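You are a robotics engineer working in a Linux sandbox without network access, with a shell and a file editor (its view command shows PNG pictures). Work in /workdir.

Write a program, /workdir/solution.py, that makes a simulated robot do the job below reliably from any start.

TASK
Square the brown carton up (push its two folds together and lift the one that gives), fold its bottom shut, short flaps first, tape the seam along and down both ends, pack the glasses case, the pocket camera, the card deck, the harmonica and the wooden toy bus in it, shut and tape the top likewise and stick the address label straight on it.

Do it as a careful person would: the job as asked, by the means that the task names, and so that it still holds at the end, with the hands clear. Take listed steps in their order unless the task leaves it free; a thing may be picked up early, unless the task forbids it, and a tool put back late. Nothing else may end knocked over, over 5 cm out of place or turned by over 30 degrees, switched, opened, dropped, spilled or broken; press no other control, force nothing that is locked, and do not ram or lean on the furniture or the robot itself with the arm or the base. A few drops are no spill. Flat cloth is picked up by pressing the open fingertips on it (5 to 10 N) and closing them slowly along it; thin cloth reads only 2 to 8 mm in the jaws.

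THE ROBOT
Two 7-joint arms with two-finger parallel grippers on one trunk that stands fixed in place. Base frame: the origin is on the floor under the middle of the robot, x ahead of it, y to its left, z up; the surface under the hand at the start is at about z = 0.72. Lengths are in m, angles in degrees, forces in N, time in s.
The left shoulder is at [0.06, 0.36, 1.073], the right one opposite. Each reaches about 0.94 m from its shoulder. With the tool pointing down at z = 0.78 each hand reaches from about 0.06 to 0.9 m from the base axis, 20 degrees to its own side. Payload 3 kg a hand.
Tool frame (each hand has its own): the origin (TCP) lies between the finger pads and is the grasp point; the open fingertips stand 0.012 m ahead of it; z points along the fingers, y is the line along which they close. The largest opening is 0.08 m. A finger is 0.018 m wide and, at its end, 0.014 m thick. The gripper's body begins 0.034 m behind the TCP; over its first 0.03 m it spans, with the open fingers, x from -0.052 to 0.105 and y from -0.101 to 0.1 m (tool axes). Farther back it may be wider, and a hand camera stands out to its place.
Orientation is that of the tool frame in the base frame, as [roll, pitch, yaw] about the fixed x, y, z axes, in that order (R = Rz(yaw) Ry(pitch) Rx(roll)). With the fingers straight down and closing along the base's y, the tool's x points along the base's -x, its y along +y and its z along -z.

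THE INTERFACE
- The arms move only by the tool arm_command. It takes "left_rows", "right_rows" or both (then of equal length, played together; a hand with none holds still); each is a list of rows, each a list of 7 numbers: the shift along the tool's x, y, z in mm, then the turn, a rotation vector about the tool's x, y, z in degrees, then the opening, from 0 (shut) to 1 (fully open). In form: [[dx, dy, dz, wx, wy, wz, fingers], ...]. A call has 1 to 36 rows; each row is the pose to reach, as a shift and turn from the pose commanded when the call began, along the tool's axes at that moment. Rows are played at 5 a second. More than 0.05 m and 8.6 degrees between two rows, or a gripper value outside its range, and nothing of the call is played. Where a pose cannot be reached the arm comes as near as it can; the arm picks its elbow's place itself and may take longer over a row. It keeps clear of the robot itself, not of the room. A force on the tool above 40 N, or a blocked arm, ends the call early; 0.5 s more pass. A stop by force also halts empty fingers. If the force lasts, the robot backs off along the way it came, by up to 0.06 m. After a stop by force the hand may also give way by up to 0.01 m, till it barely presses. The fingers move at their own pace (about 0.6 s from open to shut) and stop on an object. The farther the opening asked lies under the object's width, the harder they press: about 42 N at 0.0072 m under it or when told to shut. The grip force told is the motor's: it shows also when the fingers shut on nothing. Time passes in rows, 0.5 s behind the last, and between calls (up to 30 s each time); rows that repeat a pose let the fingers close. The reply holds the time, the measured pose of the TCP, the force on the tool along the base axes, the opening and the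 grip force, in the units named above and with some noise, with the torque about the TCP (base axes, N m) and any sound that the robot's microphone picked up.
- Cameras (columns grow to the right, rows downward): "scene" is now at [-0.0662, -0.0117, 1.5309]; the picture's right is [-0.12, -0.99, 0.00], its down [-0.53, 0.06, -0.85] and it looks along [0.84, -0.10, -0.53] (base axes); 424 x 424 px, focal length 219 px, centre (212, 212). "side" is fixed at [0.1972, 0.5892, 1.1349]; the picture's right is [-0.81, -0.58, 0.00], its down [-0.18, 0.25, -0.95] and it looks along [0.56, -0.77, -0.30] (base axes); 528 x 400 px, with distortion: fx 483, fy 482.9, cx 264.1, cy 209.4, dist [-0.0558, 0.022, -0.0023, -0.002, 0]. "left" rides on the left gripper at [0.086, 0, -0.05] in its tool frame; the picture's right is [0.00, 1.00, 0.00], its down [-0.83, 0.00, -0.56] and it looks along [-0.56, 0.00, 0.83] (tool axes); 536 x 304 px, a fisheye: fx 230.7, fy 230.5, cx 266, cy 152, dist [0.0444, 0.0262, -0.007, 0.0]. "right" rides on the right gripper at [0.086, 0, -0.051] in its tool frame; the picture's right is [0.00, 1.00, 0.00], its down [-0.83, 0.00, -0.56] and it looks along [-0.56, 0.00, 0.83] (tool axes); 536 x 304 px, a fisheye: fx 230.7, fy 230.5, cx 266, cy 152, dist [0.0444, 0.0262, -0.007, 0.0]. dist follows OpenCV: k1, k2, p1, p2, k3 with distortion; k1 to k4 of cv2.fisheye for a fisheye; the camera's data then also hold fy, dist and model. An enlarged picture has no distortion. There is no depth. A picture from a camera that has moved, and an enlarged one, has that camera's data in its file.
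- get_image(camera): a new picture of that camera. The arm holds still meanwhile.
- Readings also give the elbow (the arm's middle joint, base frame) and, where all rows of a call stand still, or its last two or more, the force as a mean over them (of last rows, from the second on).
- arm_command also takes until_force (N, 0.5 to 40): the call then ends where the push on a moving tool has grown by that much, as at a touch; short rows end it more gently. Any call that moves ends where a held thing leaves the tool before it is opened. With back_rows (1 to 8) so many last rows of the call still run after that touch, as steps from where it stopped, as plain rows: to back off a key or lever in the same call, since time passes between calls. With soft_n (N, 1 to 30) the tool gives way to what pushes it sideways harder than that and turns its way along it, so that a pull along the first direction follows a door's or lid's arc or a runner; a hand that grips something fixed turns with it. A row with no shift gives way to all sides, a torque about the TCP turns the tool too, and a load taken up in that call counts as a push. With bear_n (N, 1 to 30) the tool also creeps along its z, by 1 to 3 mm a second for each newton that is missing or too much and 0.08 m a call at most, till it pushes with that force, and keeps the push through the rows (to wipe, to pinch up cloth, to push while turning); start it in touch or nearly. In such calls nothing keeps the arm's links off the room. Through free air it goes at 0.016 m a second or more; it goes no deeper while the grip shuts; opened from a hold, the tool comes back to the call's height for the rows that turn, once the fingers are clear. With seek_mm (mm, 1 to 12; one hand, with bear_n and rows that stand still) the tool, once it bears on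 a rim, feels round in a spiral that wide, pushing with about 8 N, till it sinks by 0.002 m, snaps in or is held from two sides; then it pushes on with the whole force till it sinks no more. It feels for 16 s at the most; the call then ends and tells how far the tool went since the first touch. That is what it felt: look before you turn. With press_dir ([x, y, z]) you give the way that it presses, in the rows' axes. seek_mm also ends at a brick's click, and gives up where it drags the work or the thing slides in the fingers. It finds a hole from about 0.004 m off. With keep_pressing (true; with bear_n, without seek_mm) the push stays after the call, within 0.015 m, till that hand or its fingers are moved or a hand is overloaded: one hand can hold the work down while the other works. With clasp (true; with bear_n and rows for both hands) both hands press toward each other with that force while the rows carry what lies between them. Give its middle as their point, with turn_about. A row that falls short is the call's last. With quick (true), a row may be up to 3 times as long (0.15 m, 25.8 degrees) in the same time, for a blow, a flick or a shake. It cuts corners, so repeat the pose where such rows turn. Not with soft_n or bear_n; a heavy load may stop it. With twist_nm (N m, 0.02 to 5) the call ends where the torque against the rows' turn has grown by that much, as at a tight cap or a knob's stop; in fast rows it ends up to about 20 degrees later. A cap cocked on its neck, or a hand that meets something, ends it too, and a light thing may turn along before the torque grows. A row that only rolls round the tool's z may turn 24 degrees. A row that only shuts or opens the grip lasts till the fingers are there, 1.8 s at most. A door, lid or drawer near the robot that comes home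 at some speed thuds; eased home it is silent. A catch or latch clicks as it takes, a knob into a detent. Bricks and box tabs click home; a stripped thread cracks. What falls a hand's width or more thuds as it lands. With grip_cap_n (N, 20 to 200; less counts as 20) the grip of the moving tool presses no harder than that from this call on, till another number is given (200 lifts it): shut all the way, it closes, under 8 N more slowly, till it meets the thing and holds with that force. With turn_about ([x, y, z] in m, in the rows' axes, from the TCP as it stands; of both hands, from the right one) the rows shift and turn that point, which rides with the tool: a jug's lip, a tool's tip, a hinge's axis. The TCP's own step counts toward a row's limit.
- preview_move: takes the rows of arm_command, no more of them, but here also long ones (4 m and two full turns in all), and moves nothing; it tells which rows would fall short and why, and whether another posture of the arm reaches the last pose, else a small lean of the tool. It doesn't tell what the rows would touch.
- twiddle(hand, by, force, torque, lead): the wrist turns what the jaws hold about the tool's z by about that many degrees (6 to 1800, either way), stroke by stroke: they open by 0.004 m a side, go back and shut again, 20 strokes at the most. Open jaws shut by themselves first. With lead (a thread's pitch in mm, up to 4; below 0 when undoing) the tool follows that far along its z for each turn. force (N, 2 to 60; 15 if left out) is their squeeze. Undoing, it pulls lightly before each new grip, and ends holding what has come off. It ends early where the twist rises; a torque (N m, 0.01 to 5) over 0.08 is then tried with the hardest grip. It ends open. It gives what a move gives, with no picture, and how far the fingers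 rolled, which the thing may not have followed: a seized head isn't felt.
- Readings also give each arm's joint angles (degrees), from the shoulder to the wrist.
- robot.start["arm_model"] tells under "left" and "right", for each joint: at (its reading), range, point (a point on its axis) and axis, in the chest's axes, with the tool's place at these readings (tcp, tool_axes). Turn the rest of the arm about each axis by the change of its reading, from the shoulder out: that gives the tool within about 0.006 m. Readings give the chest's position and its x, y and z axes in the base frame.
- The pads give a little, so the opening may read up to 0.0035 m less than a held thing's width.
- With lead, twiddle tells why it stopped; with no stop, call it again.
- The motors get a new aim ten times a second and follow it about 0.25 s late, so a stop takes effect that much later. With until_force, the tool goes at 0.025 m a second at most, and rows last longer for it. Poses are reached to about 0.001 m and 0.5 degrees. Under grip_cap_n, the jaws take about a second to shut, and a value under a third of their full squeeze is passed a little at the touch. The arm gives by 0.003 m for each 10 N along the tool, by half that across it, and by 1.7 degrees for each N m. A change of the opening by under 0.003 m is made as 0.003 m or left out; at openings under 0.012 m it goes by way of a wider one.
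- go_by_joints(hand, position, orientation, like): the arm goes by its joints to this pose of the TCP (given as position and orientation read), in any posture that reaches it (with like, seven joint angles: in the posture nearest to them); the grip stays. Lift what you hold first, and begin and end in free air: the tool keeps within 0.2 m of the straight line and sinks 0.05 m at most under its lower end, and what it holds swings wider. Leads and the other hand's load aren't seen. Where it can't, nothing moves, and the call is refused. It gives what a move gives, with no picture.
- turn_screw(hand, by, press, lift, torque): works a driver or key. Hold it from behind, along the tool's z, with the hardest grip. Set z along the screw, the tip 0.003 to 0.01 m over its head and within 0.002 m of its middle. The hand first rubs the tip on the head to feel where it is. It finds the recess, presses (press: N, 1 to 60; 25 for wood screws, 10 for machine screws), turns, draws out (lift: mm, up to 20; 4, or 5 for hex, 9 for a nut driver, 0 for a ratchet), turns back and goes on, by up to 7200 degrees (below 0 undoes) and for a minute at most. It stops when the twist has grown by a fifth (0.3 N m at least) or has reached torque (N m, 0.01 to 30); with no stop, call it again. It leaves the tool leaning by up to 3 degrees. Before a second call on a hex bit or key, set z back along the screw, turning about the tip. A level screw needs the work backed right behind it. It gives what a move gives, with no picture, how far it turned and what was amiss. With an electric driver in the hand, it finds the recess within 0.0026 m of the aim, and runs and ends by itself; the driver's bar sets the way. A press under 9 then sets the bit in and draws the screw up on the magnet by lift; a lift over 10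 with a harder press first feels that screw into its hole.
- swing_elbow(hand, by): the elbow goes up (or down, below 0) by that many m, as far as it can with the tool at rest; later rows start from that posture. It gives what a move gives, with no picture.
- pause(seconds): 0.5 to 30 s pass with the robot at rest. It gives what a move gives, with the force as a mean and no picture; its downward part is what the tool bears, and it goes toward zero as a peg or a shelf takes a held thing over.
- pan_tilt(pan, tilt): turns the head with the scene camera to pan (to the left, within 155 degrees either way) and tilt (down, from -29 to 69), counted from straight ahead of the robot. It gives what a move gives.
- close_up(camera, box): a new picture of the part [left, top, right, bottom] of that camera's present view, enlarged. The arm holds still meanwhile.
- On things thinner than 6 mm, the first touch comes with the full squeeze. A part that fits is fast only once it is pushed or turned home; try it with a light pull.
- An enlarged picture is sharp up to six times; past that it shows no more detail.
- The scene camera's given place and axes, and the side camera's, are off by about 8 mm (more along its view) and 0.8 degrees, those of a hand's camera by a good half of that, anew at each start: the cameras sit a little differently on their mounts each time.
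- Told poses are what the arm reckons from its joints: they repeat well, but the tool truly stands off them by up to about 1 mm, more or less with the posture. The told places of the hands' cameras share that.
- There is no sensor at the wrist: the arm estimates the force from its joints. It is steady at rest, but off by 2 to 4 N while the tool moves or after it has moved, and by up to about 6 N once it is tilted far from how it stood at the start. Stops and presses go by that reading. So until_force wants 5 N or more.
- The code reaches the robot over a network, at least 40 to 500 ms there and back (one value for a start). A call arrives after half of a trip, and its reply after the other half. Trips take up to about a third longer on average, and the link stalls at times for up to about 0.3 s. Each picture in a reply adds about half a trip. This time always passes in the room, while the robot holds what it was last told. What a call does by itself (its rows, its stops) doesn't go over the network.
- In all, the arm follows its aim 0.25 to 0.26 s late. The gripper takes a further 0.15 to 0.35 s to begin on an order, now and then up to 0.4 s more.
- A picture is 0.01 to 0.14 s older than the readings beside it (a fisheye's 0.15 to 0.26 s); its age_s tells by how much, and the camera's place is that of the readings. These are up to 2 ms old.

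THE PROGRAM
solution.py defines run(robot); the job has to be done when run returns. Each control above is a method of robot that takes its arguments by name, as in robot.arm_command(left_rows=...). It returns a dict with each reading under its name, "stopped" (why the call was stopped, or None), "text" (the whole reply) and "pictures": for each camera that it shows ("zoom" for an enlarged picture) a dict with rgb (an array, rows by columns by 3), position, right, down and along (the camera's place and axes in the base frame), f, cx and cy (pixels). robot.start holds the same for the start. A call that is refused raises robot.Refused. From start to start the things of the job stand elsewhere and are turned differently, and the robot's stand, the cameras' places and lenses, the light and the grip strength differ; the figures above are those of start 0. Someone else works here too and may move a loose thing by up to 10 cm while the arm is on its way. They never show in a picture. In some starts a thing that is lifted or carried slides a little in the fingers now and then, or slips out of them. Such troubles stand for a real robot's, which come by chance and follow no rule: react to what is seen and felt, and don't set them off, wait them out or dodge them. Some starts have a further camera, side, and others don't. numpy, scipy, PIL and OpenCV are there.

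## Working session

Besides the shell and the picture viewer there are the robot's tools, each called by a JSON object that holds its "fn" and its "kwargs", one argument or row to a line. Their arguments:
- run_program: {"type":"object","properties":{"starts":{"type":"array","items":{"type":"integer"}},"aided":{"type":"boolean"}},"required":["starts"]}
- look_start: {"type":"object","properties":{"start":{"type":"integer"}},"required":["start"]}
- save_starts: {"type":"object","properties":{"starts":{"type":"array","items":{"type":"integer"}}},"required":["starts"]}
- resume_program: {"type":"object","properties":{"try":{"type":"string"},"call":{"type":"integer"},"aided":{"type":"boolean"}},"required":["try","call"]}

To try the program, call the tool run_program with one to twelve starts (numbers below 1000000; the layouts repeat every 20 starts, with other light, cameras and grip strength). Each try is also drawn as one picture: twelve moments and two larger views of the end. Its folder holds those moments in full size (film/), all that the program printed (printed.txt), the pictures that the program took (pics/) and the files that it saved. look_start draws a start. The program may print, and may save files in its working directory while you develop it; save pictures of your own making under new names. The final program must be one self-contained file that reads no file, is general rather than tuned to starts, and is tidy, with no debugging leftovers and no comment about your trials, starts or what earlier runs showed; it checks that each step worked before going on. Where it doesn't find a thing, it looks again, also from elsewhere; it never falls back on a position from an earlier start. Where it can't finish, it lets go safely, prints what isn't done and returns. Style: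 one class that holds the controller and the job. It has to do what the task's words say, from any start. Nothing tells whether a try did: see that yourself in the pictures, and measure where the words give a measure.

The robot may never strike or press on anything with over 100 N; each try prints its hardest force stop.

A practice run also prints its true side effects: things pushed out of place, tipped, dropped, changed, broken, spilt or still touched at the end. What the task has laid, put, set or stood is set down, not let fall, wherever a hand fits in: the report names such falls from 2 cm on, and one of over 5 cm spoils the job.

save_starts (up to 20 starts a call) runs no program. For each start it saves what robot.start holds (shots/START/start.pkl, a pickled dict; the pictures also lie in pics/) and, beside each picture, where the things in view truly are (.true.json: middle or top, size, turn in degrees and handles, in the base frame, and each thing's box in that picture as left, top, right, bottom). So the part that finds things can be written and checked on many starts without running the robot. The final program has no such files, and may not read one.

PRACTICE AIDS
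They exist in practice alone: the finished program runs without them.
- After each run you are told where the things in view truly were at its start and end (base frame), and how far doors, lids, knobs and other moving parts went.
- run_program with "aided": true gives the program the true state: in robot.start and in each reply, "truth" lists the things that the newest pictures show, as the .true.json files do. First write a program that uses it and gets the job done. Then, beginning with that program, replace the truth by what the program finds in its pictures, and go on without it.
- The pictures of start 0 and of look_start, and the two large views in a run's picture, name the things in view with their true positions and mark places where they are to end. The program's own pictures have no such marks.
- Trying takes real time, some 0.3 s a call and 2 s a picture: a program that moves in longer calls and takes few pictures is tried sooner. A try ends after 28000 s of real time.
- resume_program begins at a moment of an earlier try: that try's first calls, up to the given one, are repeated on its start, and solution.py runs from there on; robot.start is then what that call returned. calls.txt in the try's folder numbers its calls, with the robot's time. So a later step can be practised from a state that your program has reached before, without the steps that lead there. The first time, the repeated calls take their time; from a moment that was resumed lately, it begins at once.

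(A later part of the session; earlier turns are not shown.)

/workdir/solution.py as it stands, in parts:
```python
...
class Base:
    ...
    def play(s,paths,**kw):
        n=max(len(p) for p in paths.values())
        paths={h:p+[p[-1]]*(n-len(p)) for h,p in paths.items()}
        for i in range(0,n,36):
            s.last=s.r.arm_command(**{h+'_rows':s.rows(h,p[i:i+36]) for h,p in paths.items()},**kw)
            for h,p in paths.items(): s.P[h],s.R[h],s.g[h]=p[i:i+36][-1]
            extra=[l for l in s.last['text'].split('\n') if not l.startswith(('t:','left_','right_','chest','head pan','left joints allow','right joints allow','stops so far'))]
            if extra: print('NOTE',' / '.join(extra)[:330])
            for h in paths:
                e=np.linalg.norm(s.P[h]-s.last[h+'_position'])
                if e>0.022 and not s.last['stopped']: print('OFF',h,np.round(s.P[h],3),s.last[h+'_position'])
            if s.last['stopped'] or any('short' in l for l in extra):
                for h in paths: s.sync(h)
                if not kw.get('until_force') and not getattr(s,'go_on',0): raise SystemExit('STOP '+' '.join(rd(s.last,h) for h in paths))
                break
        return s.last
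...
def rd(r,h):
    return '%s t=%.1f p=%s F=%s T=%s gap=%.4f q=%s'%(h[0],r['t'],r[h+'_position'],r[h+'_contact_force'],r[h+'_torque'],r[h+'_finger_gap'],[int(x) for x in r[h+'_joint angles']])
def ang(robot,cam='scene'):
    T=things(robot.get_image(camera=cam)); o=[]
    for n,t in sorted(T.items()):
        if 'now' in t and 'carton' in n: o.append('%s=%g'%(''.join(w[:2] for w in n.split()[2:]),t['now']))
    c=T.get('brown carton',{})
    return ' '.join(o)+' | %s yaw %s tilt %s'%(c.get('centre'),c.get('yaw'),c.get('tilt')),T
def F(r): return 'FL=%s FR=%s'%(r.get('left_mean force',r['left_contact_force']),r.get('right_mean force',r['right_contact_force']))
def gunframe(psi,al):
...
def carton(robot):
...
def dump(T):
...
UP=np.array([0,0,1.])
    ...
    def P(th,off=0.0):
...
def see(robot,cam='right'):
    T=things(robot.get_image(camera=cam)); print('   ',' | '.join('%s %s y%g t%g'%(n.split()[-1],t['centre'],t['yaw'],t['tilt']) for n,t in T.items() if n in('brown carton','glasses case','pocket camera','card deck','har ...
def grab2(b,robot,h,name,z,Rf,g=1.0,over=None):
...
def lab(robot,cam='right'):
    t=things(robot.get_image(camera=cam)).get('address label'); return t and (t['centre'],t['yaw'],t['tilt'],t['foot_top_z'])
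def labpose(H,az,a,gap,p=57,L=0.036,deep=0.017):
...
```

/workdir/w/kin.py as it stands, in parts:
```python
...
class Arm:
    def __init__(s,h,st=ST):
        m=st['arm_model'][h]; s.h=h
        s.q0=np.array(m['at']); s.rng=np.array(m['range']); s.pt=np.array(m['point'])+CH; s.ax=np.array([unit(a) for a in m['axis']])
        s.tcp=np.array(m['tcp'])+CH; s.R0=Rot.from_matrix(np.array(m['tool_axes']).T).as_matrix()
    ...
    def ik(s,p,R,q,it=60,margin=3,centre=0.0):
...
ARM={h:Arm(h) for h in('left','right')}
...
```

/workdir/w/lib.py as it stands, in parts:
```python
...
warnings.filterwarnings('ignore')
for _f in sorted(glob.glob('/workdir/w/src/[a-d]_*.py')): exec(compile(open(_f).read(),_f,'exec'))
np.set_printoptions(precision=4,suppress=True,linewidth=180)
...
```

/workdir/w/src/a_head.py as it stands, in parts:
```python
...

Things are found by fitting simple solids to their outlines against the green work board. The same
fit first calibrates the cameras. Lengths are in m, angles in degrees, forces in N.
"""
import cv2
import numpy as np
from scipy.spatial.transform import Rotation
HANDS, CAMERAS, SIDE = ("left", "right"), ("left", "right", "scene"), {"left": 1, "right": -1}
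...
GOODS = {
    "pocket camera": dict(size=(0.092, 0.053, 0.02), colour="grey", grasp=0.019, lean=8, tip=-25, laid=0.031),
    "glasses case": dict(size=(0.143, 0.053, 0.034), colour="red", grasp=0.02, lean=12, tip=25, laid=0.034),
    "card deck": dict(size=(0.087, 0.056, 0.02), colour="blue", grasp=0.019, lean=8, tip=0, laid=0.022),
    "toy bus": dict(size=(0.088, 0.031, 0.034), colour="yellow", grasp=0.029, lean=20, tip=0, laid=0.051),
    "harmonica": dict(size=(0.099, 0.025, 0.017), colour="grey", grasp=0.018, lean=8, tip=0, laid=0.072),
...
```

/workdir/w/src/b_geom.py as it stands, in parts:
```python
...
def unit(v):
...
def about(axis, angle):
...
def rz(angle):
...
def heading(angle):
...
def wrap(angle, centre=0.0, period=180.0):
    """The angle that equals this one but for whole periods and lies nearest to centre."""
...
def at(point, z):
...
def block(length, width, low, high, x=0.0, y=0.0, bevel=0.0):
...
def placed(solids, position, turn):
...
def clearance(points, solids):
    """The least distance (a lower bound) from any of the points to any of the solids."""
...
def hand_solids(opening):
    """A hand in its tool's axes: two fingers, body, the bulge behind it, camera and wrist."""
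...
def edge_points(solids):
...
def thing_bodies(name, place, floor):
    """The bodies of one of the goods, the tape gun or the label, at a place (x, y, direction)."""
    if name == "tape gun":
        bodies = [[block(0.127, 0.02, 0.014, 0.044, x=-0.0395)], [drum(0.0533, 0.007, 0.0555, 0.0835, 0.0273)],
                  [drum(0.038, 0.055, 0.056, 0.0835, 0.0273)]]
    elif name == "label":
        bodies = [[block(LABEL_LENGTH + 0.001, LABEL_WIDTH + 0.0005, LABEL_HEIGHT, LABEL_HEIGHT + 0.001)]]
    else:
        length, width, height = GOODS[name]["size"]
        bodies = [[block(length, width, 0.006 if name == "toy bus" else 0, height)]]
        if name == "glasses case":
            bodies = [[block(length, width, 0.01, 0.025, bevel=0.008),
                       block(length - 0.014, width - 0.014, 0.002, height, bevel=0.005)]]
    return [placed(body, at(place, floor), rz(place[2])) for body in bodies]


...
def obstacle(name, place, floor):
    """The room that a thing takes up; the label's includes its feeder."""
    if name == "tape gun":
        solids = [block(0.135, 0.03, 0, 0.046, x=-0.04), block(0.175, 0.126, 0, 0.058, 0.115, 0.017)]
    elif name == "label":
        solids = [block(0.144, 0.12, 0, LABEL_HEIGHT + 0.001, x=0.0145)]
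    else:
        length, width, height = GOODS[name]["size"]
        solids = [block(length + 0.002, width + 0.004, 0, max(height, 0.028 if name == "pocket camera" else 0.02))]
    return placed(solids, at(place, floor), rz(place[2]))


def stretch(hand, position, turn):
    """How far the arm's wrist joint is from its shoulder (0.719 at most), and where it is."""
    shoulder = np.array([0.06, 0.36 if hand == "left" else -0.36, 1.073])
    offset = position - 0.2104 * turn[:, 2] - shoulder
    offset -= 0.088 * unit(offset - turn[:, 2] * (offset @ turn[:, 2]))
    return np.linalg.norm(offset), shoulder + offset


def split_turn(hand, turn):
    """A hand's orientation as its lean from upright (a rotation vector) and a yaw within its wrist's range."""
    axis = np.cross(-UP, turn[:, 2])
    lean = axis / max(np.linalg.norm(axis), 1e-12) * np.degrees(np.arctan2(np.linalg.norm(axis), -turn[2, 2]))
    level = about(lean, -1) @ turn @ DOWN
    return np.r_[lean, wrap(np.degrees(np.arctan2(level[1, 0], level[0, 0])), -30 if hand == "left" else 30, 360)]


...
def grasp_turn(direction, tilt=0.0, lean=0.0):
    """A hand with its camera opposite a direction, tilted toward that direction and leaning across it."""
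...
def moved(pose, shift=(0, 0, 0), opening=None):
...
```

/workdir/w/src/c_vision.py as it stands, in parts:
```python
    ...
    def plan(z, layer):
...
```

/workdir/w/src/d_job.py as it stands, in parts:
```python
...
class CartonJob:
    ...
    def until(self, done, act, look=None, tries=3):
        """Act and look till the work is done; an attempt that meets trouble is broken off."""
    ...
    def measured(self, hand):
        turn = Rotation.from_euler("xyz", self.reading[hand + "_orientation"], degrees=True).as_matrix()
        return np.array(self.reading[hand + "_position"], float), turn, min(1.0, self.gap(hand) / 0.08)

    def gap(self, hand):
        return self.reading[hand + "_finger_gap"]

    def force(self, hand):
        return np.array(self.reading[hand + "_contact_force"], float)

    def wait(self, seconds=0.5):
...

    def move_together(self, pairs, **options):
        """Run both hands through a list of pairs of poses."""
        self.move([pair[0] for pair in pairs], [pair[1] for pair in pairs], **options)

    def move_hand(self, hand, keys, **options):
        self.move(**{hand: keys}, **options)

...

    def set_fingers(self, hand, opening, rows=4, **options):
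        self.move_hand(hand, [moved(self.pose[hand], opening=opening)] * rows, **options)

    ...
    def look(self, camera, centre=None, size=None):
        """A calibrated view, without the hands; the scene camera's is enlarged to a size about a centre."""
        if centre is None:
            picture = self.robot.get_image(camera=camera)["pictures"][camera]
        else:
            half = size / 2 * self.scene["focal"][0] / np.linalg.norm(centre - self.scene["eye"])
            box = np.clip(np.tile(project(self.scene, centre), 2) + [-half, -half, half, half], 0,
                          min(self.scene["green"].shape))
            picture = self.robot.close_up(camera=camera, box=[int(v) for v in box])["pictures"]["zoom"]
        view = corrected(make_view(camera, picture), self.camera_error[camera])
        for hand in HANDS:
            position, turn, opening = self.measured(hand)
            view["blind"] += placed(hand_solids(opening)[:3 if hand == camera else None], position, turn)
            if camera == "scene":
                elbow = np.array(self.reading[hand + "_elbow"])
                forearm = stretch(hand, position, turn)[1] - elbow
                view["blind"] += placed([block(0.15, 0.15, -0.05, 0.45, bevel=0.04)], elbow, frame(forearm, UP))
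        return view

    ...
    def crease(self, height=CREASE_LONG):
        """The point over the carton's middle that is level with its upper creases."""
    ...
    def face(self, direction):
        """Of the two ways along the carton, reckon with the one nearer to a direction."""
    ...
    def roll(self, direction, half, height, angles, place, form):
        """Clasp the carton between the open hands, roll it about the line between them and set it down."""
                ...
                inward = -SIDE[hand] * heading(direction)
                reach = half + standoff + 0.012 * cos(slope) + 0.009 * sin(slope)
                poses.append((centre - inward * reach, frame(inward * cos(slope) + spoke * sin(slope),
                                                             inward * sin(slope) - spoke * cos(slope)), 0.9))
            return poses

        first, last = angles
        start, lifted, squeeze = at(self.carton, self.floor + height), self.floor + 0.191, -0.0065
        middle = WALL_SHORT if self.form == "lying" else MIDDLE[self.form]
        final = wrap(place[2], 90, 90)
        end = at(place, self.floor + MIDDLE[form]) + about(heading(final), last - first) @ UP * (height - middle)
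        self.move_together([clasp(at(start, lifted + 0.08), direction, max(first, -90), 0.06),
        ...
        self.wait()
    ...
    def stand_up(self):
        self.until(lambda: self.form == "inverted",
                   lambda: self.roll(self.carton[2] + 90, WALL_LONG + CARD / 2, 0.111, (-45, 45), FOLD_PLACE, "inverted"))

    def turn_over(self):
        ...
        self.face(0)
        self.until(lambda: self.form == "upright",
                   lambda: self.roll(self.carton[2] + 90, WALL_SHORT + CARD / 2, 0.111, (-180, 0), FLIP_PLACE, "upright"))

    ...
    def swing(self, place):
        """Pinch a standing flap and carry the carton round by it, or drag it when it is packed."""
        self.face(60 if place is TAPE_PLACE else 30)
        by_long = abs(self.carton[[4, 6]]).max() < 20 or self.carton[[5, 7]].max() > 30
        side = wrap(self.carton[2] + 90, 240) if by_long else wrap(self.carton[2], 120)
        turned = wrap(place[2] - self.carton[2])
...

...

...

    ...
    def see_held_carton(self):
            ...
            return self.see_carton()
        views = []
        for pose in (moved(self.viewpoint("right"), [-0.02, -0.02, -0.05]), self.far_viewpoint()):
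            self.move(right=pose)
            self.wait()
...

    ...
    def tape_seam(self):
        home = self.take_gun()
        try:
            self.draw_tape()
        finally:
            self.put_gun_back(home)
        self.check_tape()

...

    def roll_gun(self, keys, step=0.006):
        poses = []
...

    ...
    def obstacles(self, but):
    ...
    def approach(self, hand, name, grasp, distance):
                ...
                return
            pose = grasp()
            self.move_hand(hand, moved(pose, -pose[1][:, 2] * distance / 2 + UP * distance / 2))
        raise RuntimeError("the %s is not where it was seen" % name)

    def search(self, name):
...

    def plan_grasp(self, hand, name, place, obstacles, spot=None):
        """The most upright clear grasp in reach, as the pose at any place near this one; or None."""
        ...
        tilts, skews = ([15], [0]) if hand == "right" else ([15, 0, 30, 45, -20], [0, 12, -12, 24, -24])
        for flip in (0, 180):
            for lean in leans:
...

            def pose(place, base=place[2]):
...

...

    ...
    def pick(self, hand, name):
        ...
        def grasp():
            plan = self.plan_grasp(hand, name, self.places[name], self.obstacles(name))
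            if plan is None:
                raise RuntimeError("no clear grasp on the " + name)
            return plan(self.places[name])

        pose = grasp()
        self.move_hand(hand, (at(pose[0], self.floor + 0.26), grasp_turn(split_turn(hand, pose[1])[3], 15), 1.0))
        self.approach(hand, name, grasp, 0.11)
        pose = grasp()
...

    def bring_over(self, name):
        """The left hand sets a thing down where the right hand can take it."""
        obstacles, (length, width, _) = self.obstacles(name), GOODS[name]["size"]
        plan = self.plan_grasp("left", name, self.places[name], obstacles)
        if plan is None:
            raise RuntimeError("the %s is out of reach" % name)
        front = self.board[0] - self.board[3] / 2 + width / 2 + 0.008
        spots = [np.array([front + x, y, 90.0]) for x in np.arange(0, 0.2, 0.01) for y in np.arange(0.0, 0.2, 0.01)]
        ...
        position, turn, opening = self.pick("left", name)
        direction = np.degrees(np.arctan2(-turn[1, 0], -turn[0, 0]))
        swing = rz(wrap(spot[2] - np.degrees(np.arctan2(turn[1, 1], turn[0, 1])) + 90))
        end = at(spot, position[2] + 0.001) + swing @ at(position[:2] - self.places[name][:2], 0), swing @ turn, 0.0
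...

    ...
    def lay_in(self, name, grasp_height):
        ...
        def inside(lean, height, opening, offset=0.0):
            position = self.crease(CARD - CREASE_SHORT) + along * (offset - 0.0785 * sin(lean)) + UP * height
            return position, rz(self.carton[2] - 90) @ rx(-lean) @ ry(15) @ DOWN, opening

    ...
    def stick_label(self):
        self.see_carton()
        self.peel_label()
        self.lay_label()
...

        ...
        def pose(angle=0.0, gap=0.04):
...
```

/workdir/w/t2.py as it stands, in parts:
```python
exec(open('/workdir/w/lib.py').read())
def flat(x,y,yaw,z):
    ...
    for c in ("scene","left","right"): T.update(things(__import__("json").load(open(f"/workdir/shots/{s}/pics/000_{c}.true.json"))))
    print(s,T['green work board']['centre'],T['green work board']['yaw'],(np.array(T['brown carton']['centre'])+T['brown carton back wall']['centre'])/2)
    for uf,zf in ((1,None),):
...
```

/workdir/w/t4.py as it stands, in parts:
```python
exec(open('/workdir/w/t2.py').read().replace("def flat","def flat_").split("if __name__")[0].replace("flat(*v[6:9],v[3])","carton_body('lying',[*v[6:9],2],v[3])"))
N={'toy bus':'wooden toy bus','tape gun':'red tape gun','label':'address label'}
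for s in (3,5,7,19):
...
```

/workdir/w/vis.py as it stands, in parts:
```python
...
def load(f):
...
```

```bash
cd /workdir; python - <<'E'
p='w/src/d_job.py'; s=open(p).read()
def rep(a,b,n=1):
    global s
    assert s.count(a)>=1,a
    s=s.replace(a,b)
rep('self.crease(CARD - CREASE_SHORT)','self.crease(CARD / 2 - CREASE_SHORT)')
rep('middle = WALL_SHORT if self.form == "lying"','middle = HALF_SHORT + CARD if self.form == "lying"')
rep('end = at(place, self.floor + MIDDLE[form]) + about(heading(final), last - first) @ UP * (height - middle)',
    'end = at(place, self.floor + MIDDLE[form] + 0.001) + about(heading(final), last - first) @ UP * (height - middle)')
rep('''        self.face(60 if place is TAPE_PLACE else 30)
        by_long = abs(self.carton[[4, 6]]).max() < 20 or self.carton[[5, 7]].max() > 30
''','''        by_long = self.carton[[5, 7]].max() > 45
''')
a=s.index('        views = []\n        for _ in range(4):\n            self.wait()'); b=s.index('            pose = grasp()\n            self.move_hand(hand, moved(pose, -pose')
s=s[:a]+'''        earlier = None
        for _ in range(4):
            self.wait()
            view, before = self.look(hand), self.places[name]
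            if not self.find(name, [view], before, 0.22):
                self.search(name)
                view = None
            elif earlier and np.linalg.norm(self.places[name][:2] - before[:2]) < 0.012:
                self.find(name, [earlier, view], before, 0.1)
                return
            earlier = view
'''+s[b:]
rep('''        self.move_hand(hand, (at(pose[0], self.floor + 0.26), grasp_turn(split_turn(hand, pose[1])[3], 15), 1.0))
''','''        self.move_hand(hand, within_reach(hand, (at(pose[0], self.floor + 0.26), pose[1], 1.0)))
''')
rep('''        direction = np.degrees(np.arctan2(-turn[1, 0], -turn[0, 0]))
''','')
open(p,'w').write(s)
p='w/src/b_geom.py'; s=open(p).read()
rep('''def split_turn(''','''def within_reach(hand, pose):
    """The pose, drawn toward the robot as far as the arm's length asks."""
    position, turn, opening = pose
    while stretch(hand, position, turn)[0] > 0.695:
        position = position + 0.01 * unit(at([0.06, 0.36 * SIDE[hand]], position[2]) - position)
    return position, turn, opening


def split_turn(''')
rep('''np.array([0.06, 0.36 if hand == "left" else -0.36, 1.073])''','''np.array([0.06, 0.36 * SIDE[hand], 1.073])''')
rep('''-30 if hand == "left" else 30, 360)''','''-30 * SIDE[hand], 360)''')
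open(p,'w').write(s)
E
cat > w/dev.py <<'E'


# ======================================================================= development wrapper
import pickle, base64, time, traceback
np.set_printoptions(precision=4, suppress=True, linewidth=200)
NAMES = {'toy bus': 'wooden toy bus', 'tape gun': 'red tape gun', 'label': 'address label'}
LOG = open('log.txt', 'w')
def log(*a): print(*a, file=LOG, flush=True)
def things(t):
    t = t or []; t = t['things'] if isinstance(t, dict) else t
    return {x['name']: x for x in t}
class Spy:
    def __init__(s, robot, calls): s.r, s.start, s.Refused, s.calls, s.truth, s.pic = robot, robot.start, robot.Refused, calls, {}, None
    def __getattr__(s, name):
        def call(**k):
            try: r = getattr(s.r, name)(**k)
            except s.Refused as e: log('REFUSED', name, e); raise
            s.calls += 1
            if r.get('pictures'): s.truth = things(r.get('truth')); s.pic = list(r['pictures'].values())[0]; log(s.calls, name, k.get('camera')); return r
            who = [f.name for f in traceback.extract_stack()[:-1] if f.name not in ('play', 'move', 'move_hand', 'move_together', 'shift', 'wait', 'set_fingers', 'call', '<lambda>')][-1]
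            o = '%d %s%s t=%.0f' % (s.calls, who, ':wait' if name == 'pause' else '', r.get('t', -1))
            for h in HANDS:
                if h + '_position' in r and (h + '_rows' in k or name == 'pause'):
                    o += ' |%s p%s F%s g%.4f' % (h[0], np.round(r[h + '_position'], 4), np.round(r[h + '_contact_force'], 0), r[h + '_finger_gap'])
                    if who in ('roll_gun', 'see_gun'): o += ' T%s' % np.round(r[h + '_torque'], 2)
                    if name != 'pause': o += ' q' + ','.join('%d' % q for q in r[h + '_joint angles'])
            extra = [l for l in r['text'].split('\n') if l and not l.startswith(('t:', 'left_', 'right_', 'chest', 'head pan', 'left joints allow', 'right joints allow', 'stops so far'))]
            log(o + (' ## ' + ' / '.join(extra)[:260] if extra else ''))
            return r
        return call
def true_place(T, name):
    t = T.get(NAMES.get(name, name))
    if not t: return None
    c, yaw = np.array(t['centre']), t['yaw']
    if name == 'tape gun': yaw = wrap(yaw); c = c + rz(yaw) @ [-.048, -.017, 0]
    elif name == 'label': yaw = wrap(yaw, 0, 90)
    else: yaw = wrap(yaw + 90 * (t['size'][0] < t['size'][1]), 90)
    return np.array([c[0], c[1], yaw])
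def true_carton(T, expected, floor):
    g = lambda n: np.array(T['brown carton' + n]['centre']) if 'brown carton' + n in T else None
    F, B, L, R = g(''), g(' back wall'), g(' left wall'), g(' right wall')
    walls = [T[k] for k in ('brown carton left wall', 'brown carton right wall', 'brown carton back wall') if k in T]
    corner = walls[0]['now'] if walls else 90
    if F is None or (B is None and (L is None or R is None)): log('   truth incomplete', [k for k in T if 'carton' in k]); return None, None
    c = (F + B) / 2 if B is not None else (L + R) / 2
    yaw = T['brown carton']['yaw']
    if F[2] < floor + 0.02: return 'lying', np.r_[c[:2], wrap(yaw + 90), corner, 0, 0, 0, 0]
    form = 'inverted' if c[2] > floor + 0.09 else 'upright'
    az = wrap(np.degrees(np.arctan2(*(L - R)[1::-1])) if L is not None and R is not None else yaw, expected[2])
    v = np.r_[c[:2], az, 90, expected[4:]]
    if B is not None:
        d = (B - F) @ rz(az); v[3] = wrap(np.degrees(np.arctan2(d[1], d[0])), 90)
    for n, t in T.items():
        if 'flap' in n and 'carton' in n and 'now' in t and t['pivot'][2] > c[2]:
            d = (np.array(t['pivot']) - c) @ rz(az)
            v[4 + ((1 if d[0] < 0 else 3) if ('left' in n or 'right' in n) else (0 if d[1] > 0 else 2))] = t['now']
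    return form, v
class Dev(CartonJob):
    def __init__(s, robot):
        spy = Spy(robot, CALLS)
        if STATE: s.__dict__.update(pickle.loads(base64.b64decode(STATE))); s.robot = spy
        else: super().__init__(spy); s.serial = 0
        if s.scene is not None: s.scene['green'] = np.zeros(s.scene['shape'], np.float32)
        s.stage = ''
    def steps(s):
        def wrapped(k, name, step):
            def go():
                s.stage = k; log('=====', k, name, 'calls', s.robot.calls)
                d = {a: b for a, b in s.__dict__.items() if a != 'robot'}; d['reading'] = {a: b for a, b in s.reading.items() if a not in ('pictures', 'truth', 'arm_model')}
                if s.scene is not None: d['scene'] = dict(s.scene, rgb=None, green=None, shape=s.scene['green'].shape, blind=[])
                pickle.dump((s.robot.calls, d), open('state_%02d.pkl' % k, 'wb'))
                step()
            return go
        return [(n, wrapped(k, n, f)) for k, (n, f) in enumerate(super().steps()) if FIRST <= k <= LAST]
    def look(s, camera, centre=None, size=None):
        v = super().look(camera, centre, size); v['truth'] = s.robot.truth; v['call'] = s.robot.calls; v['hands'] = {h: s.measured(h) for h in HANDS}; return v
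    def keep(s, tag, views, **k):
        s.serial += 1
        pickle.dump(dict(tag=tag, stage=s.stage, floor=s.floor, form=s.form, carton=s.carton, places=s.places, board=s.board, packed=s.packed,
                         views=[dict(v, rgb=v['rgb'].astype(np.uint8), green=None) for v in views], **k), open('v%03d_%s.pkl' % (s.serial, tag), 'wb'))
        T = {}
        for v in views: T.update(v['truth'])
        return T
    def study(s, views):
        s.keep('survey', views); t = time.process_time(); super().study(views); log('   floor %.4f board' % s.floor, s.board, 'carton', s.carton[:3], '%.1fs' % (time.process_time() - t))
    def touch_floor(s):
        a = s.floor; super().touch_floor(); log('   floor %.4f -> %.4f' % (a, s.floor))
    def find(s, name, views, centre, reach):
        T = {}
        for v in views: T.update(v['truth'])
        if len(views) < 3: s.keep('find', views, name=name, centre=centre, reach=reach)
        t = true_place(T, name)
        if 'things' in TRUE:
            if t is not None: s.places[name] = t
            log('   true', name, t); return t is not None
        ok = super().find(name, views, centre, reach); p = s.places.get(name)
        log('   found' if ok else '   NOT FOUND', name, p, 'ERR', None if t is None or p is None else np.round([*(p - t)[:2] * 1e3, wrap((p - t)[2])], 1)); return ok
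    def judge_carton(s, views):
        T = s.keep('carton', views); form, v = true_carton(T, s.carton, s.floor) if T else (None, None)
        if 'carton' in TRUE:
            if form: s.form, s.carton = form, v
            log('   true carton', form, v)
        else:
            t = time.process_time(); super().judge_carton(views)
            if form: v = true_carton(T, s.carton, s.floor)[1]
            log('   seen carton', s.form, s.carton, 'ERR', form, None if v is None else np.round((s.carton - v) * [1e3, 1e3, 1, 1, 1, 1, 1, 1], 1), '%.1fs' % (time.process_time() - t))
    def report(s, T, *names):
        for n in names:
            t = T.get(NAMES.get(n, n))
            if t: log('   truth', n, t['centre'], 'yaw', t['yaw'], 'tilt', t['tilt'], t.get('foot_top_z'))
    def see_gun(s):
        v = super().see_gun(); s.report(s.keep('gun', [v]), 'tape gun'); return v
    def check_tape(s):
        v = super().check_tape(); T = s.keep('tape', v); log('   sounds', s.sounds[-20:], [k for k in T if 'tape' in k]); return v
    def see_held(s, name):
        v = super().see_held(name); s.report(s.keep('held', [v], name=name), name); return v
    def see_inside(s):
        v = super().see_inside(); s.report(s.keep('inside', [v]), 'brown carton', *s.packed); return v
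    def check_label(s):
        super().check_label(); s.report(s.robot.truth, 'label', 'brown carton')
def run(robot):
    try: Dev(robot).run()
    except Exception: log(traceback.format_exc()); raise
E
cat > w/mk.py <<'E'
#!/usr/bin/env python
"""mk.py [-t carton,things] [-r run stage] [-l last] [-f]  builds solution.py"""
import argparse,glob,pickle,base64
a=argparse.ArgumentParser(); a.add_argument('-t',default=''); a.add_argument('-r',nargs=2); a.add_argument('-l',type=int,default=99); a.add_argument('-f',action='store_true'); a.add_argument('-x'); a=a.parse_args()
src=''.join(open(f).read() for f in sorted(glob.glob('/workdir/w/src/[a-d]_*.py')))
if not a.f:
    state,calls,first='',0,0
    if a.r:
        first=int(a.r[1]); calls,d=pickle.load(open(f'/workdir/runs/{a.r[0]}/state_{first:02d}.pkl','rb')); state=base64.b64encode(pickle.dumps(d)).decode(); print('resume',a.r[0],'call',calls)
    src+=f'\nTRUE={a.t.split(",")!r}; FIRST={first}; LAST={a.l}; CALLS={calls}\nSTATE={state!r}\n'+open('/workdir/w/dev.py').read()+(open(a.x).read() if a.x else '')
open('/workdir/solution.py','w').write(src); compile(src,'solution.py','exec')
E
cat > w/fake.py <<'E'
# kinematic dry run of the job with perfect beliefs
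import sys; sys.path.insert(0,'/workdir/w')
import kin
exec(open('/workdir/w/lib.py').read())
import traceback,json
class Fake:
    class Refused(Exception): pass
    def __init__(s,n):
        st=pickle.load(open(f'/workdir/shots/{n}/start.pkl','rb')); s.start=st; s.t=0
        s.q={h:np.array(st[h+'_joint angles']) for h in HANDS}; s.g={h:1. for h in HANDS}
        s.P={h:(np.array(st[h+'_position']),Rotation.from_euler('xyz',st[h+'_orientation'],degrees=True).as_matrix()) for h in HANDS}
    def reply(s):
        r=dict(text='',stopped=None)
        for h in HANDS:
            r[h+'_position']=s.P[h][0]; r[h+'_orientation']=Rotation.from_matrix(s.P[h][1]).as_euler('xyz',degrees=True); r[h+'_finger_gap']=max(s.g[h]*.08,s.job.width); r[h+'_contact_force']=[0,10*SIDE[h],0]; r[h+'_elbow']=[0,0,1.4]
        return r
    def pause(s,seconds): s.t+=seconds; return s.reply()
    def pan_tilt(s,**k): return s.reply()
    def arm_command(s,left_rows=None,right_rows=None,**k):
        who=[f for f in traceback.extract_stack()[:-1] if f.name not in ('play','move','move_hand','move_together','shift','wait','set_fingers','<lambda>')][-1]
        rows=dict(left=left_rows,right=right_rows); P0=dict(s.P); n=len(left_rows or right_rows); s.t+=n*.2+.7; bad={}; hh=1; ob=1
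        for i in range(n):
            for h in HANDS:
                if rows[h]:
                    r=np.array(rows[h][i]); p=P0[h][0]+P0[h][1]@r[:3]/1000; R=P0[h][1]@about(r[3:6],1); assert 0<=r[6]<=1
                    assert np.linalg.norm(p-s.P[h][0])<.05 and np.degrees(Rotation.from_matrix(R.T@s.P[h][1]).magnitude())<8.6
                    s.P[h]=(p,R); s.g[h]=r[6]; s.q[h],ep,er=kin.ARM[h].ik(p,R,s.q[h],centre=.1,it=20)
                    st=stretch(h,p,R)[0]; y=split_turn(h,R)[3]+30*SIDE[h]
                    if ep>.002 or er>1 or st>.706 or abs(y)>160 or abs(s.q[h][5])<8: bad[h]='%s err %.0fmm %.0fdeg stretch %.3f yaw %.0f q %s'%(np.round(p,3),ep*1e3,er,st,y,np.round(s.q[h]))
                    if s.job.places and who.name not in('pick','peel_label','take_gun','put_gun_back','bring_over','lay_in'):
                        ob=min(ob,clearance(edge_points(placed(hand_solids(s.g[h]),p,R)),[x for n_,pl in s.job.places.items() for x in obstacle(n_,pl,.729) if n_!='tape gun' or who.name not in('draw_tape','roll_gun')]))
            if np.linalg.norm(s.P['left'][0]-s.P['right'][0])<.4:
                hh=min(hh,clearance(edge_points(placed(hand_solids(s.g['left']),*s.P['left'])),placed(hand_solids(s.g['right']),*s.P['right'])))
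        if bad or hh<.025 or ob<.008: print('  ',who.name,who.lineno,bad or '','hands %.3f'%hh if hh<.025 else '','obst %.3f'%ob if ob<.008 else '')
        return s.reply()
class Dry(CartonJob):
    width=0
    def look(s,*a): return dict(green=np.zeros((2,2)))
    def survey(s):
        global find_board
        T={}
        for c in CAMERAS: T.update(things(json.load(open(f"/workdir/shots/{s.n}/pics/000_{c}.true.json"))))
        s.T=T; b=T['green work board']; find_board=lambda *a:np.array([*b['centre'][:2],0,.38,.94]); super().survey()
    def study(s,v):
        exec(open('/workdir/w/dev.py').read().split('class Dev')[0].replace("open('log.txt', 'w')",'sys.stdout'),globals())
        s.floor=.729; T1={}
        for c in CAMERAS: T1.update(things(json.load(open(f"/workdir/shots/1/pics/000_{c}.true.json"))))
        b=s.T['green work board']; M=rz(wrap(b['yaw'],0,90)); f=lambda x,y,a:np.r_[(np.array(b['centre'])+M@[x-.735,y+.21,0])[:2],a+wrap(b['yaw'],0,90)]
        s.places={'glasses case':f(.87,.12,90),'pocket camera':f(.77,.195,90),'card deck':f(.77,.074,90),'harmonica':f(.66,.12,90),'toy bus':f(.695,-.465,90),'tape gun':f(.68,-.622,0),'label':f(.825,-.475,0)}
        s.carton=np.r_[f(.705,-.19,0),2,0,0,0,0]
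    def judge_carton(s,v): pass
    def touch_floor(s): pass
    def find(s,*a): return True
    def take_gun(s): s.width=.022; r=super().take_gun(); s.width=0; return r
    def pick(s,h,n):
        s.width=GOODS[n]['size'][1]; r=super().pick(h,n); s.width=0; print('   pick',h,n,np.round(r[0],3),np.round(split_turn(h,r[1])),'stretch %.3f'%stretch(h,*r[:2])[0]); return r
    def see_held_carton(s):
        s.reading['left_contact_force']=[0,0,20]; super().see_held_carton()
    def steps(s):
        return [(n,lambda n=n,f=f:(print('==',n,int(s.robot.t)) if V else 0,f())) for n,f in super().steps()]
V=len(sys.argv)<3
for n in sys.argv[1:]:
    print('START',n); r=Fake(n); j=Dry(r); j.n=n; r.job=j; j.run(); print(r.t)
E
time python w/fake.py 1
```

```text
START 1
== find the work 0
== square the carton up 18
   push_folds 270   obst -0.000
   push_folds 272   obst -0.000
   push_folds 274   obst -0.000
   push_folds 275   obst -0.000
   push_folds 278  hands 0.015 
== stand it bottom up 84
== fold the short bottom flaps 116
== turn it for taping 147
== fold the long bottom flaps 173
   press_long_flaps 440  hands 0.022 
   press_long_flaps 442  hands 0.022 
== tape the bottom 196
   draw_tape 523  hands 0.017 
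== set it upright 272
   roll 310 {'left': '[ 0.74  -0.062  0.84 ] err 0mm 0deg stretch 0.715 yaw -79 q [  14.   83.   10.   35.   69.   83. -117.]'}  obst 0.002
   roll 311 {'left': '[ 0.731 -0.087  0.84 ] err 0mm 0deg stretch 0.715 yaw -79 q [  16.   83.   11.   35.   69.   81. -117.]'}  obst 0.004
   roll 315 {'left': '[ 0.731 -0.087  0.88 ] err 0mm 0deg stretch 0.706 yaw -79 q [  15.   75.   11.   45.   69.   80. -117.]'}  
   roll 316 {'left': '[ 0.723 -0.074  0.92 ] err 0mm 0deg stretch 0.707 yaw -17 q [ 12.  75.  15.  44.  72.  88. -51.]'}  
== spread its long flaps 314
== turn it for packing 334
== pack the pocket camera 355
   pick left pocket camera [0.77  0.199 0.748] [-15.   0.   0.  90.] stretch 0.642
   pick right pocket camera [0.579 0.09  0.748] [-15.   0.   0.  90.] stretch 0.646
== pack the glasses case 427
   pick left glasses case [0.868 0.132 0.755] [-43. -16.   0.  99.] stretch 0.703
   pick right glasses case [0.579 0.09  0.749] [-15.   0.   0.  90.] stretch 0.646
== pack the card deck 501
   pick left card deck [0.77  0.078 0.748] [-15.   0.   0.  90.] stretch 0.670
   pick right card deck [0.581 0.09  0.75 ] [-15.  -4.   0.  89.] stretch 0.637
== pack the toy bus 565
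   pick 623 {'right': '[ 0.695 -0.465  0.761] err 0mm 0deg stretch 0.508 yaw 57 q [ -1.  43. -12. 113. -48.   5. -49.]'}  
   pick 624 {'right': '[ 0.695 -0.465  0.761] err 0mm 0deg stretch 0.508 yaw 57 q [ -4.  43. -10. 112. -53.   6. -45.]'}  
   pick 625 {'right': '[ 0.695 -0.465  0.773] err 0mm 0deg stretch 0.505 yaw 57 q [ -5.  41.  -8. 113. -53.   7. -46.]'}  
   pick right toy bus [ 0.695 -0.465  0.761] [-15. -20.   0.  87.] stretch 0.508
== pack the harmonica 600
   pick right harmonica [0.66  0.12  0.747] [ 15.  -0.   0. -90.] stretch 0.663
== fold the short top flaps 639
== turn it for taping 685
== fold the long top flaps 709
   press_long_flaps 440  hands 0.022 
   press_long_flaps 442  hands 0.022 
== tape the top 734
   draw_tape 523  hands 0.017 
== stick the label on 810
   approach 569 {'right': '[ 0.755 -0.497  0.921] err 0mm 0deg stretch 0.522 yaw 60 q [ -23.   30.   13.  114.   10.    5. -113.]'}  
   peel_label 729 {'right': '[ 0.775 -0.497  0.851] err 0mm 0deg stretch 0.550 yaw 60 q [ -21.   41.   12.  107.    8.    0. -113.]'}  
   peel_label 730 {'right': '[ 0.775 -0.497  0.807] err 0mm 0deg stretch 0.559 yaw 60 q [ -21.   47.   12.  105.    7.   -3. -113.]'}  
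   peel_label 731 {'right': '[ 0.787 -0.497  0.807] err 0mm 0deg stretch 0.570 yaw 60 q [ -20.   48.   11.  102.    7.   -2. -112.]'}  
   peel_label 732 {'right': '[ 0.793 -0.497  0.835] err 0mm 0deg stretch 0.570 yaw 60 q [ -20.   45.   11.  102.    5.    1. -110.]'}  
   peel_label 734 {'right': '[ 0.788 -0.497  0.832] err 0mm 0deg stretch 0.565 yaw 60 q [ -21.   45.   12.  103.    4.    0. -109.]'}  
   peel_label 735 {'right': '[ 0.788 -0.497  0.872] err 0mm 0deg stretch 0.559 yaw 60 q [ -22.   40.   12.  105.    3.    3. -108.]'}  
   peel_label 736 {'right': '[ 0.772 -0.497  0.937] err 0mm 0deg stretch 0.538 yaw 60 q [ -24.   31.   14.  110.    3.    8. -107.]'}  
   lay_label 757 {'left': '[ 0.747 -0.107  0.864] err 0mm 0deg stretch 0.708 yaw 106 q [26. 74. -7. 43. 78. 74. 68.]'} hands 0.016 
   lay_label 758 {'left': '[ 0.747 -0.107  0.844] err 0mm 0deg stretch 0.711 yaw 106 q [24. 78. -3. 39. 74. 72. 68.]'} hands 0.016 
   lay_label 759  hands 0.019 
   lay_label 760  hands 0.023 
   lay_label 764 {'left': '[ 0.747 -0.107  0.869] err 0mm 0deg stretch 0.707 yaw 106 q [24. 73. -3. 43. 74. 72. 68.]'}  
== take the hands away 874
The carton is packed, taped and labelled.
877.3000000000004
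real	0m25.317s
user	0m24.630s
sys	0m0.168s
```

```bash
cd /workdir; python - <<'E'
def edit(p,*pairs):
    s=open(p).read()
    for a,b in pairs:
        assert s.count(a)==1,(s.count(a),a)
        s=s.replace(a,b)
    open(p,'w').write(s)
edit('w/src/b_geom.py',('solids = [block(0.144, 0.12, 0, LABEL_HEIGHT + 0.001, x=0.0145)]','solids = [block(0.12, 0.12, 0, LABEL_HEIGHT + 0.001, x=0.026),\n                  block(LABEL_LENGTH, LABEL_WIDTH, LABEL_HEIGHT - 0.005, LABEL_HEIGHT + 0.001)]'))
edit('w/src/d_job.py',('for flip in (0, 180):','for flip in ((0, 180) if hand == "left" else (-180, 0)):'),
('''        self.until(lambda: self.form == "upright",
                   lambda: self.roll(self.carton[2] + 90, WALL''','''        self.until(lambda: self.form == "upright",
                   lambda: self.roll((self.carton[2] + FLIP_PLACE[2]) / 2 + 90, WALL'''))
E
cat > w/ed.py <<'E'
def edit(p,*pairs):
    p='/workdir/w/src/'+p if '/' not in p else p
    s=open(p).read()
    for a,b in pairs:
        assert s.count(a)==1,(s.count(a),a)
        s=s.replace(a,b)
    open(p,'w').write(s)
def between(p,a,b,new):
    p='/workdir/w/src/'+p if '/' not in p else p
    s=open(p).read(); assert s.count(a)==1,(s.count(a),a); i=s.index(a); j=s.index(b,i) if b else len(s)
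    open(p,'w').write(s[:i]+new+s[j:])
E
python w/fake.py 3 7 | grep -v "peel_label\|approach" | cut -c1-170; python w/mk.py -t carton,things
```

```text
START 3
   push_folds 278  hands 0.015 
   press_long_flaps 440  hands 0.022 
   press_long_flaps 442  hands 0.022 
   draw_tape 523  hands 0.017 
   roll 310   obst 0.002
   roll 311   obst 0.002
   pick left pocket camera [0.794 0.166 0.748] [-15.   1.   0.  88.] stretch 0.673
   pick right pocket camera [0.589 0.09  0.748] [ 15.   0.  -0. -90.] stretch 0.590
Trying again: the glasses case is out of reach
Trying again: the glasses case is out of reach
Trying again: the glasses case is out of reach
Trying again: the glasses case is out of reach
Trying again: the glasses case is out of reach
Gave up (the glasses case is out of reach). Not done: pack the glasses case; pack the card deck; pack the toy bus; pack the harmonica; fold the short top flaps; turn it f
502.6000000000005
START 7
   push_folds 278  hands 0.015 
   press_long_flaps 440  hands 0.022 
   press_long_flaps 442  hands 0.022 
   draw_tape 523  hands 0.017 
   roll 310   obst 0.002
   roll 311   obst 0.005
   pick left pocket camera [0.77  0.199 0.748] [-15.   0.   0.  90.] stretch 0.642
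   pick right pocket camera [0.579 0.09  0.748] [ 15.   0.  -0. -90.] stretch 0.582
   pick left glasses case [0.868 0.132 0.755] [-43. -16.   0.  99.] stretch 0.703
   pick right glasses case [0.579 0.09  0.749] [ 15.   0.  -0. -90.] stretch 0.582
   pick left card deck [0.77  0.078 0.748] [-15.   0.   0.  90.] stretch 0.670
   pick right card deck [0.581 0.09  0.75 ] [ 15.  -4.   0. -89.] stretch 0.574
   pick right toy bus [ 0.695 -0.465  0.761] [ 15. -20.   0. -87.] stretch 0.522
   pick right harmonica [0.66  0.12  0.747] [ 15.   0.  -0. -90.] stretch 0.663
   press_long_flaps 440  hands 0.022 
   press_long_flaps 442  hands 0.022 
   draw_tape 523  hands 0.017 
   lay_label 757 {'left': '[ 0.747 -0.107  0.864] err 0mm 0deg stretch 0.708 yaw 106 q [26. 74. -7. 43. 78. 74. 68.]'} hands 0.016 
   lay_label 758 {'left': '[ 0.747 -0.107  0.844] err 0mm 0deg stretch 0.711 yaw 106 q [24. 78. -3. 39. 74. 72. 68.]'} hands 0.016 
   lay_label 759  hands 0.019 
   lay_label 760  hands 0.023 
   lay_label 764 {'left': '[ 0.747 -0.107  0.869] err 0mm 0deg stretch 0.707 yaw 106 q [24. 73. -3. 43. 74. 72. 68.]'}  
The carton is packed, taped and labelled.
881.9000000000004
```

```bash
cd /workdir; python - <<'E'
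exec(open('w/lib.py').read())
pts=edge_points(hand_solids(1.0))
for c,a in (((.893,.082),88),((.87,.12),90)):
  for lean in (-8,-12,-15):
    for tilt in (35,45,50):
      o=''
      for skew in (12,18,24,30,36):
        R=grasp_turn(a+skew,tilt,lean); h=max(.02,.003-(pts@R[2]).min())
        o+=' %.3f/%.3f'%tuple(max(stretch('left',at(c,.729+h+u)+heading(a+skew)*off,R)[0] for u in (0,.07)) for off in (.012,.025))
      print(c,lean,tilt,o,'h %.3f'%h)
E
```

```text
(0.893, 0.082) -8 35  0.737/0.732 0.728/0.722 0.721/0.714 0.715/0.707 0.710/0.701 h 0.026
(0.893, 0.082) -8 45  0.736/0.731 0.725/0.719 0.716/0.709 0.709/0.701 0.704/0.694 h 0.026
(0.893, 0.082) -8 50  0.736/0.732 0.725/0.719 0.715/0.708 0.708/0.699 0.702/0.693 h 0.026
(0.893, 0.082) -12 35  0.729/0.724 0.721/0.715 0.715/0.707 0.709/0.701 0.705/0.696 h 0.029
(0.893, 0.082) -12 45  0.728/0.724 0.719/0.713 0.711/0.704 0.705/0.696 0.700/0.691 h 0.029
(0.893, 0.082) -12 50  0.729/0.725 0.719/0.713 0.710/0.703 0.704/0.695 0.699/0.689 h 0.029
(0.893, 0.082) -15 35  0.723/0.718 0.716/0.710 0.710/0.703 0.706/0.697 0.702/0.693 h 0.032
(0.893, 0.082) -15 45  0.723/0.718 0.714/0.708 0.707/0.700 0.702/0.693 0.698/0.688 h 0.032
(0.893, 0.082) -15 50  0.725/0.720 0.715/0.709 0.707/0.700 0.701/0.692 0.697/0.687 h 0.032
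(0.87, 0.12) -8 35  0.705/0.700 0.696/0.690 0.689/0.682 0.683/0.674 0.678/0.669 h 0.026
(0.87, 0.12) -8 45  0.703/0.699 0.693/0.687 0.684/0.677 0.677/0.669 0.672/0.663 h 0.026
(0.87, 0.12) -8 50  0.704/0.700 0.693/0.687 0.684/0.677 0.676/0.668 0.670/0.661 h 0.026
(0.87, 0.12) -12 35  0.696/0.691 0.689/0.683 0.682/0.675 0.677/0.669 0.673/0.664 h 0.029
(0.87, 0.12) -12 45  0.696/0.692 0.687/0.681 0.679/0.672 0.673/0.664 0.668/0.659 h 0.029
(0.87, 0.12) -12 50  0.697/0.693 0.687/0.681 0.678/0.671 0.672/0.664 0.667/0.658 h 0.029
(0.87, 0.12) -15 35  0.691/0.686 0.684/0.677 0.678/0.670 0.674/0.665 0.670/0.661 h 0.032
(0.87, 0.12) -15 45  0.691/0.686 0.682/0.676 0.675/0.668 0.670/0.661 0.666/0.657 h 0.032
(0.87, 0.12) -15 50  0.693/0.688 0.683/0.677 0.675/0.668 0.669/0.661 0.665/0.656 h 0.032
```

```bash
cd /workdir; python - <<'E'
exec(open('w/ed.py').read())
between('d_job.py','    def plan_grasp(','    def pick(','''    def plan_grasp(self, hand, name, place, obstacles):
        """The most upright grasp that is in reach and clear of everything else, or None."""
        good = GOODS[name]
        opening = min(1.0, (good["size"][1] + 0.03) / 0.08)
        points, options = edge_points(hand_solids(opening)), []
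        tilts, skews = ([15], [0]) if hand == "right" else ([15, 0, 30, 45, -20], [0, 12, -12, 24, -24, 29, -29])
        for flip, tilt, skew, lean in product((0, 180), tilts, skews, {0, 4, -4, 8, -8, good["lean"], -good["lean"]}):
            direction = wrap(place[2], 90 * SIDE[hand]) + flip + skew
            turn = grasp_turn(direction, tilt, lean)
            height = max(good["grasp"], 0.003 - (points @ turn[2]).min())
            position = at(place, self.floor + height) + heading(direction) * 0.02 * sin(tilt) * (hand == "left")
            length = max(stretch(hand, position + UP * rise, turn)[0] for rise in (0, 0.07))
            if length < 0.712 and abs(split_turn(hand, turn)[3] + 30 * SIDE[hand]) < 155:
                cost = abs(lean) + abs(tilt - 15) / 4 + abs(skew) / 2 + flip / 60 + 600 * max(length - 0.695, 0)
                options.append((cost, position, turn))
        for _, position, turn in sorted(options, key=lambda option: option[0]):
            if all(clearance(stretch(hand, position + UP * rise, turn)[1][None], obstacles) > 0.075
                   and clearance(points @ turn.T + position + UP * rise, obstacles) > 0.004 for rise in (0, 0.03, 0.07)):
                return position, turn, opening
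        return None

''')
edit('d_job.py',('''            plan = self.plan_grasp(hand, name, self.places[name], self.obstacles(name))
            if plan is None:
                raise RuntimeError("no clear grasp on the " + name)
            return plan(self.places[name])
''','''            pose = self.plan_grasp(hand, name, self.places[name], self.obstacles(name))
            if pose is None:
                raise RuntimeError("no clear grasp on the " + name)
            return pose
'''),('''        plan = self.plan_grasp("left", name, self.places[name], obstacles)
        if plan is None:
            raise RuntimeError("the %s is out of reach" % name)
''',''),('obstacles, (length, width, _) = self.obstacles(name), GOODS[name]["size"]','obstacles, width = self.obstacles(name), GOODS[name]["size"][1]'))
edit('a_head.py',('import cv2\n','from itertools import product\n\nimport cv2\n'))
E
python w/fake.py 3 19 | grep -v "peel_label\|approach" | cut -c1-170; python w/mk.py -t carton,things
```

```text
START 3
   push_folds 278  hands 0.015 
   press_long_flaps 440  hands 0.022 
   press_long_flaps 442  hands 0.022 
   draw_tape 523  hands 0.017 
   roll 310   obst 0.002
   roll 311   obst 0.002
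   pick left pocket camera [0.794 0.167 0.748] [-15.   1.   0.  88.] stretch 0.673
   pick right pocket camera [0.589 0.09  0.748] [ 15.   0.  -0. -90.] stretch 0.590
Trying again: no clear grasp on the glasses case
Trying again: no clear grasp on the glasses case
Trying again: no clear grasp on the glasses case
Trying again: no clear grasp on the glasses case
Trying again: no clear grasp on the glasses case
Gave up (no clear grasp on the glasses case). Not done: pack the glasses case; pack the card deck; pack the toy bus; pack the harmonica; fold the short top flaps; turn it
502.6000000000005
START 19
   push_folds 278  hands 0.015 
   press_long_flaps 440  hands 0.022 
   press_long_flaps 442  hands 0.022 
   draw_tape 523  hands 0.017 
   pick left pocket camera [0.793 0.206 0.748] [-15.   1.   0.  88.] stretch 0.666
   pick right pocket camera [0.588 0.09  0.748] [ 15.   0.  -0. -90.] stretch 0.589
Trying again: no clear grasp on the glasses case
Trying again: no clear grasp on the glasses case
Trying again: no clear grasp on the glasses case
Trying again: no clear grasp on the glasses case
Trying again: no clear grasp on the glasses case
Gave up (no clear grasp on the glasses case). Not done: pack the glasses case; pack the card deck; pack the toy bus; pack the harmonica; fold the short top flaps; turn it
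502.80000000000047
```

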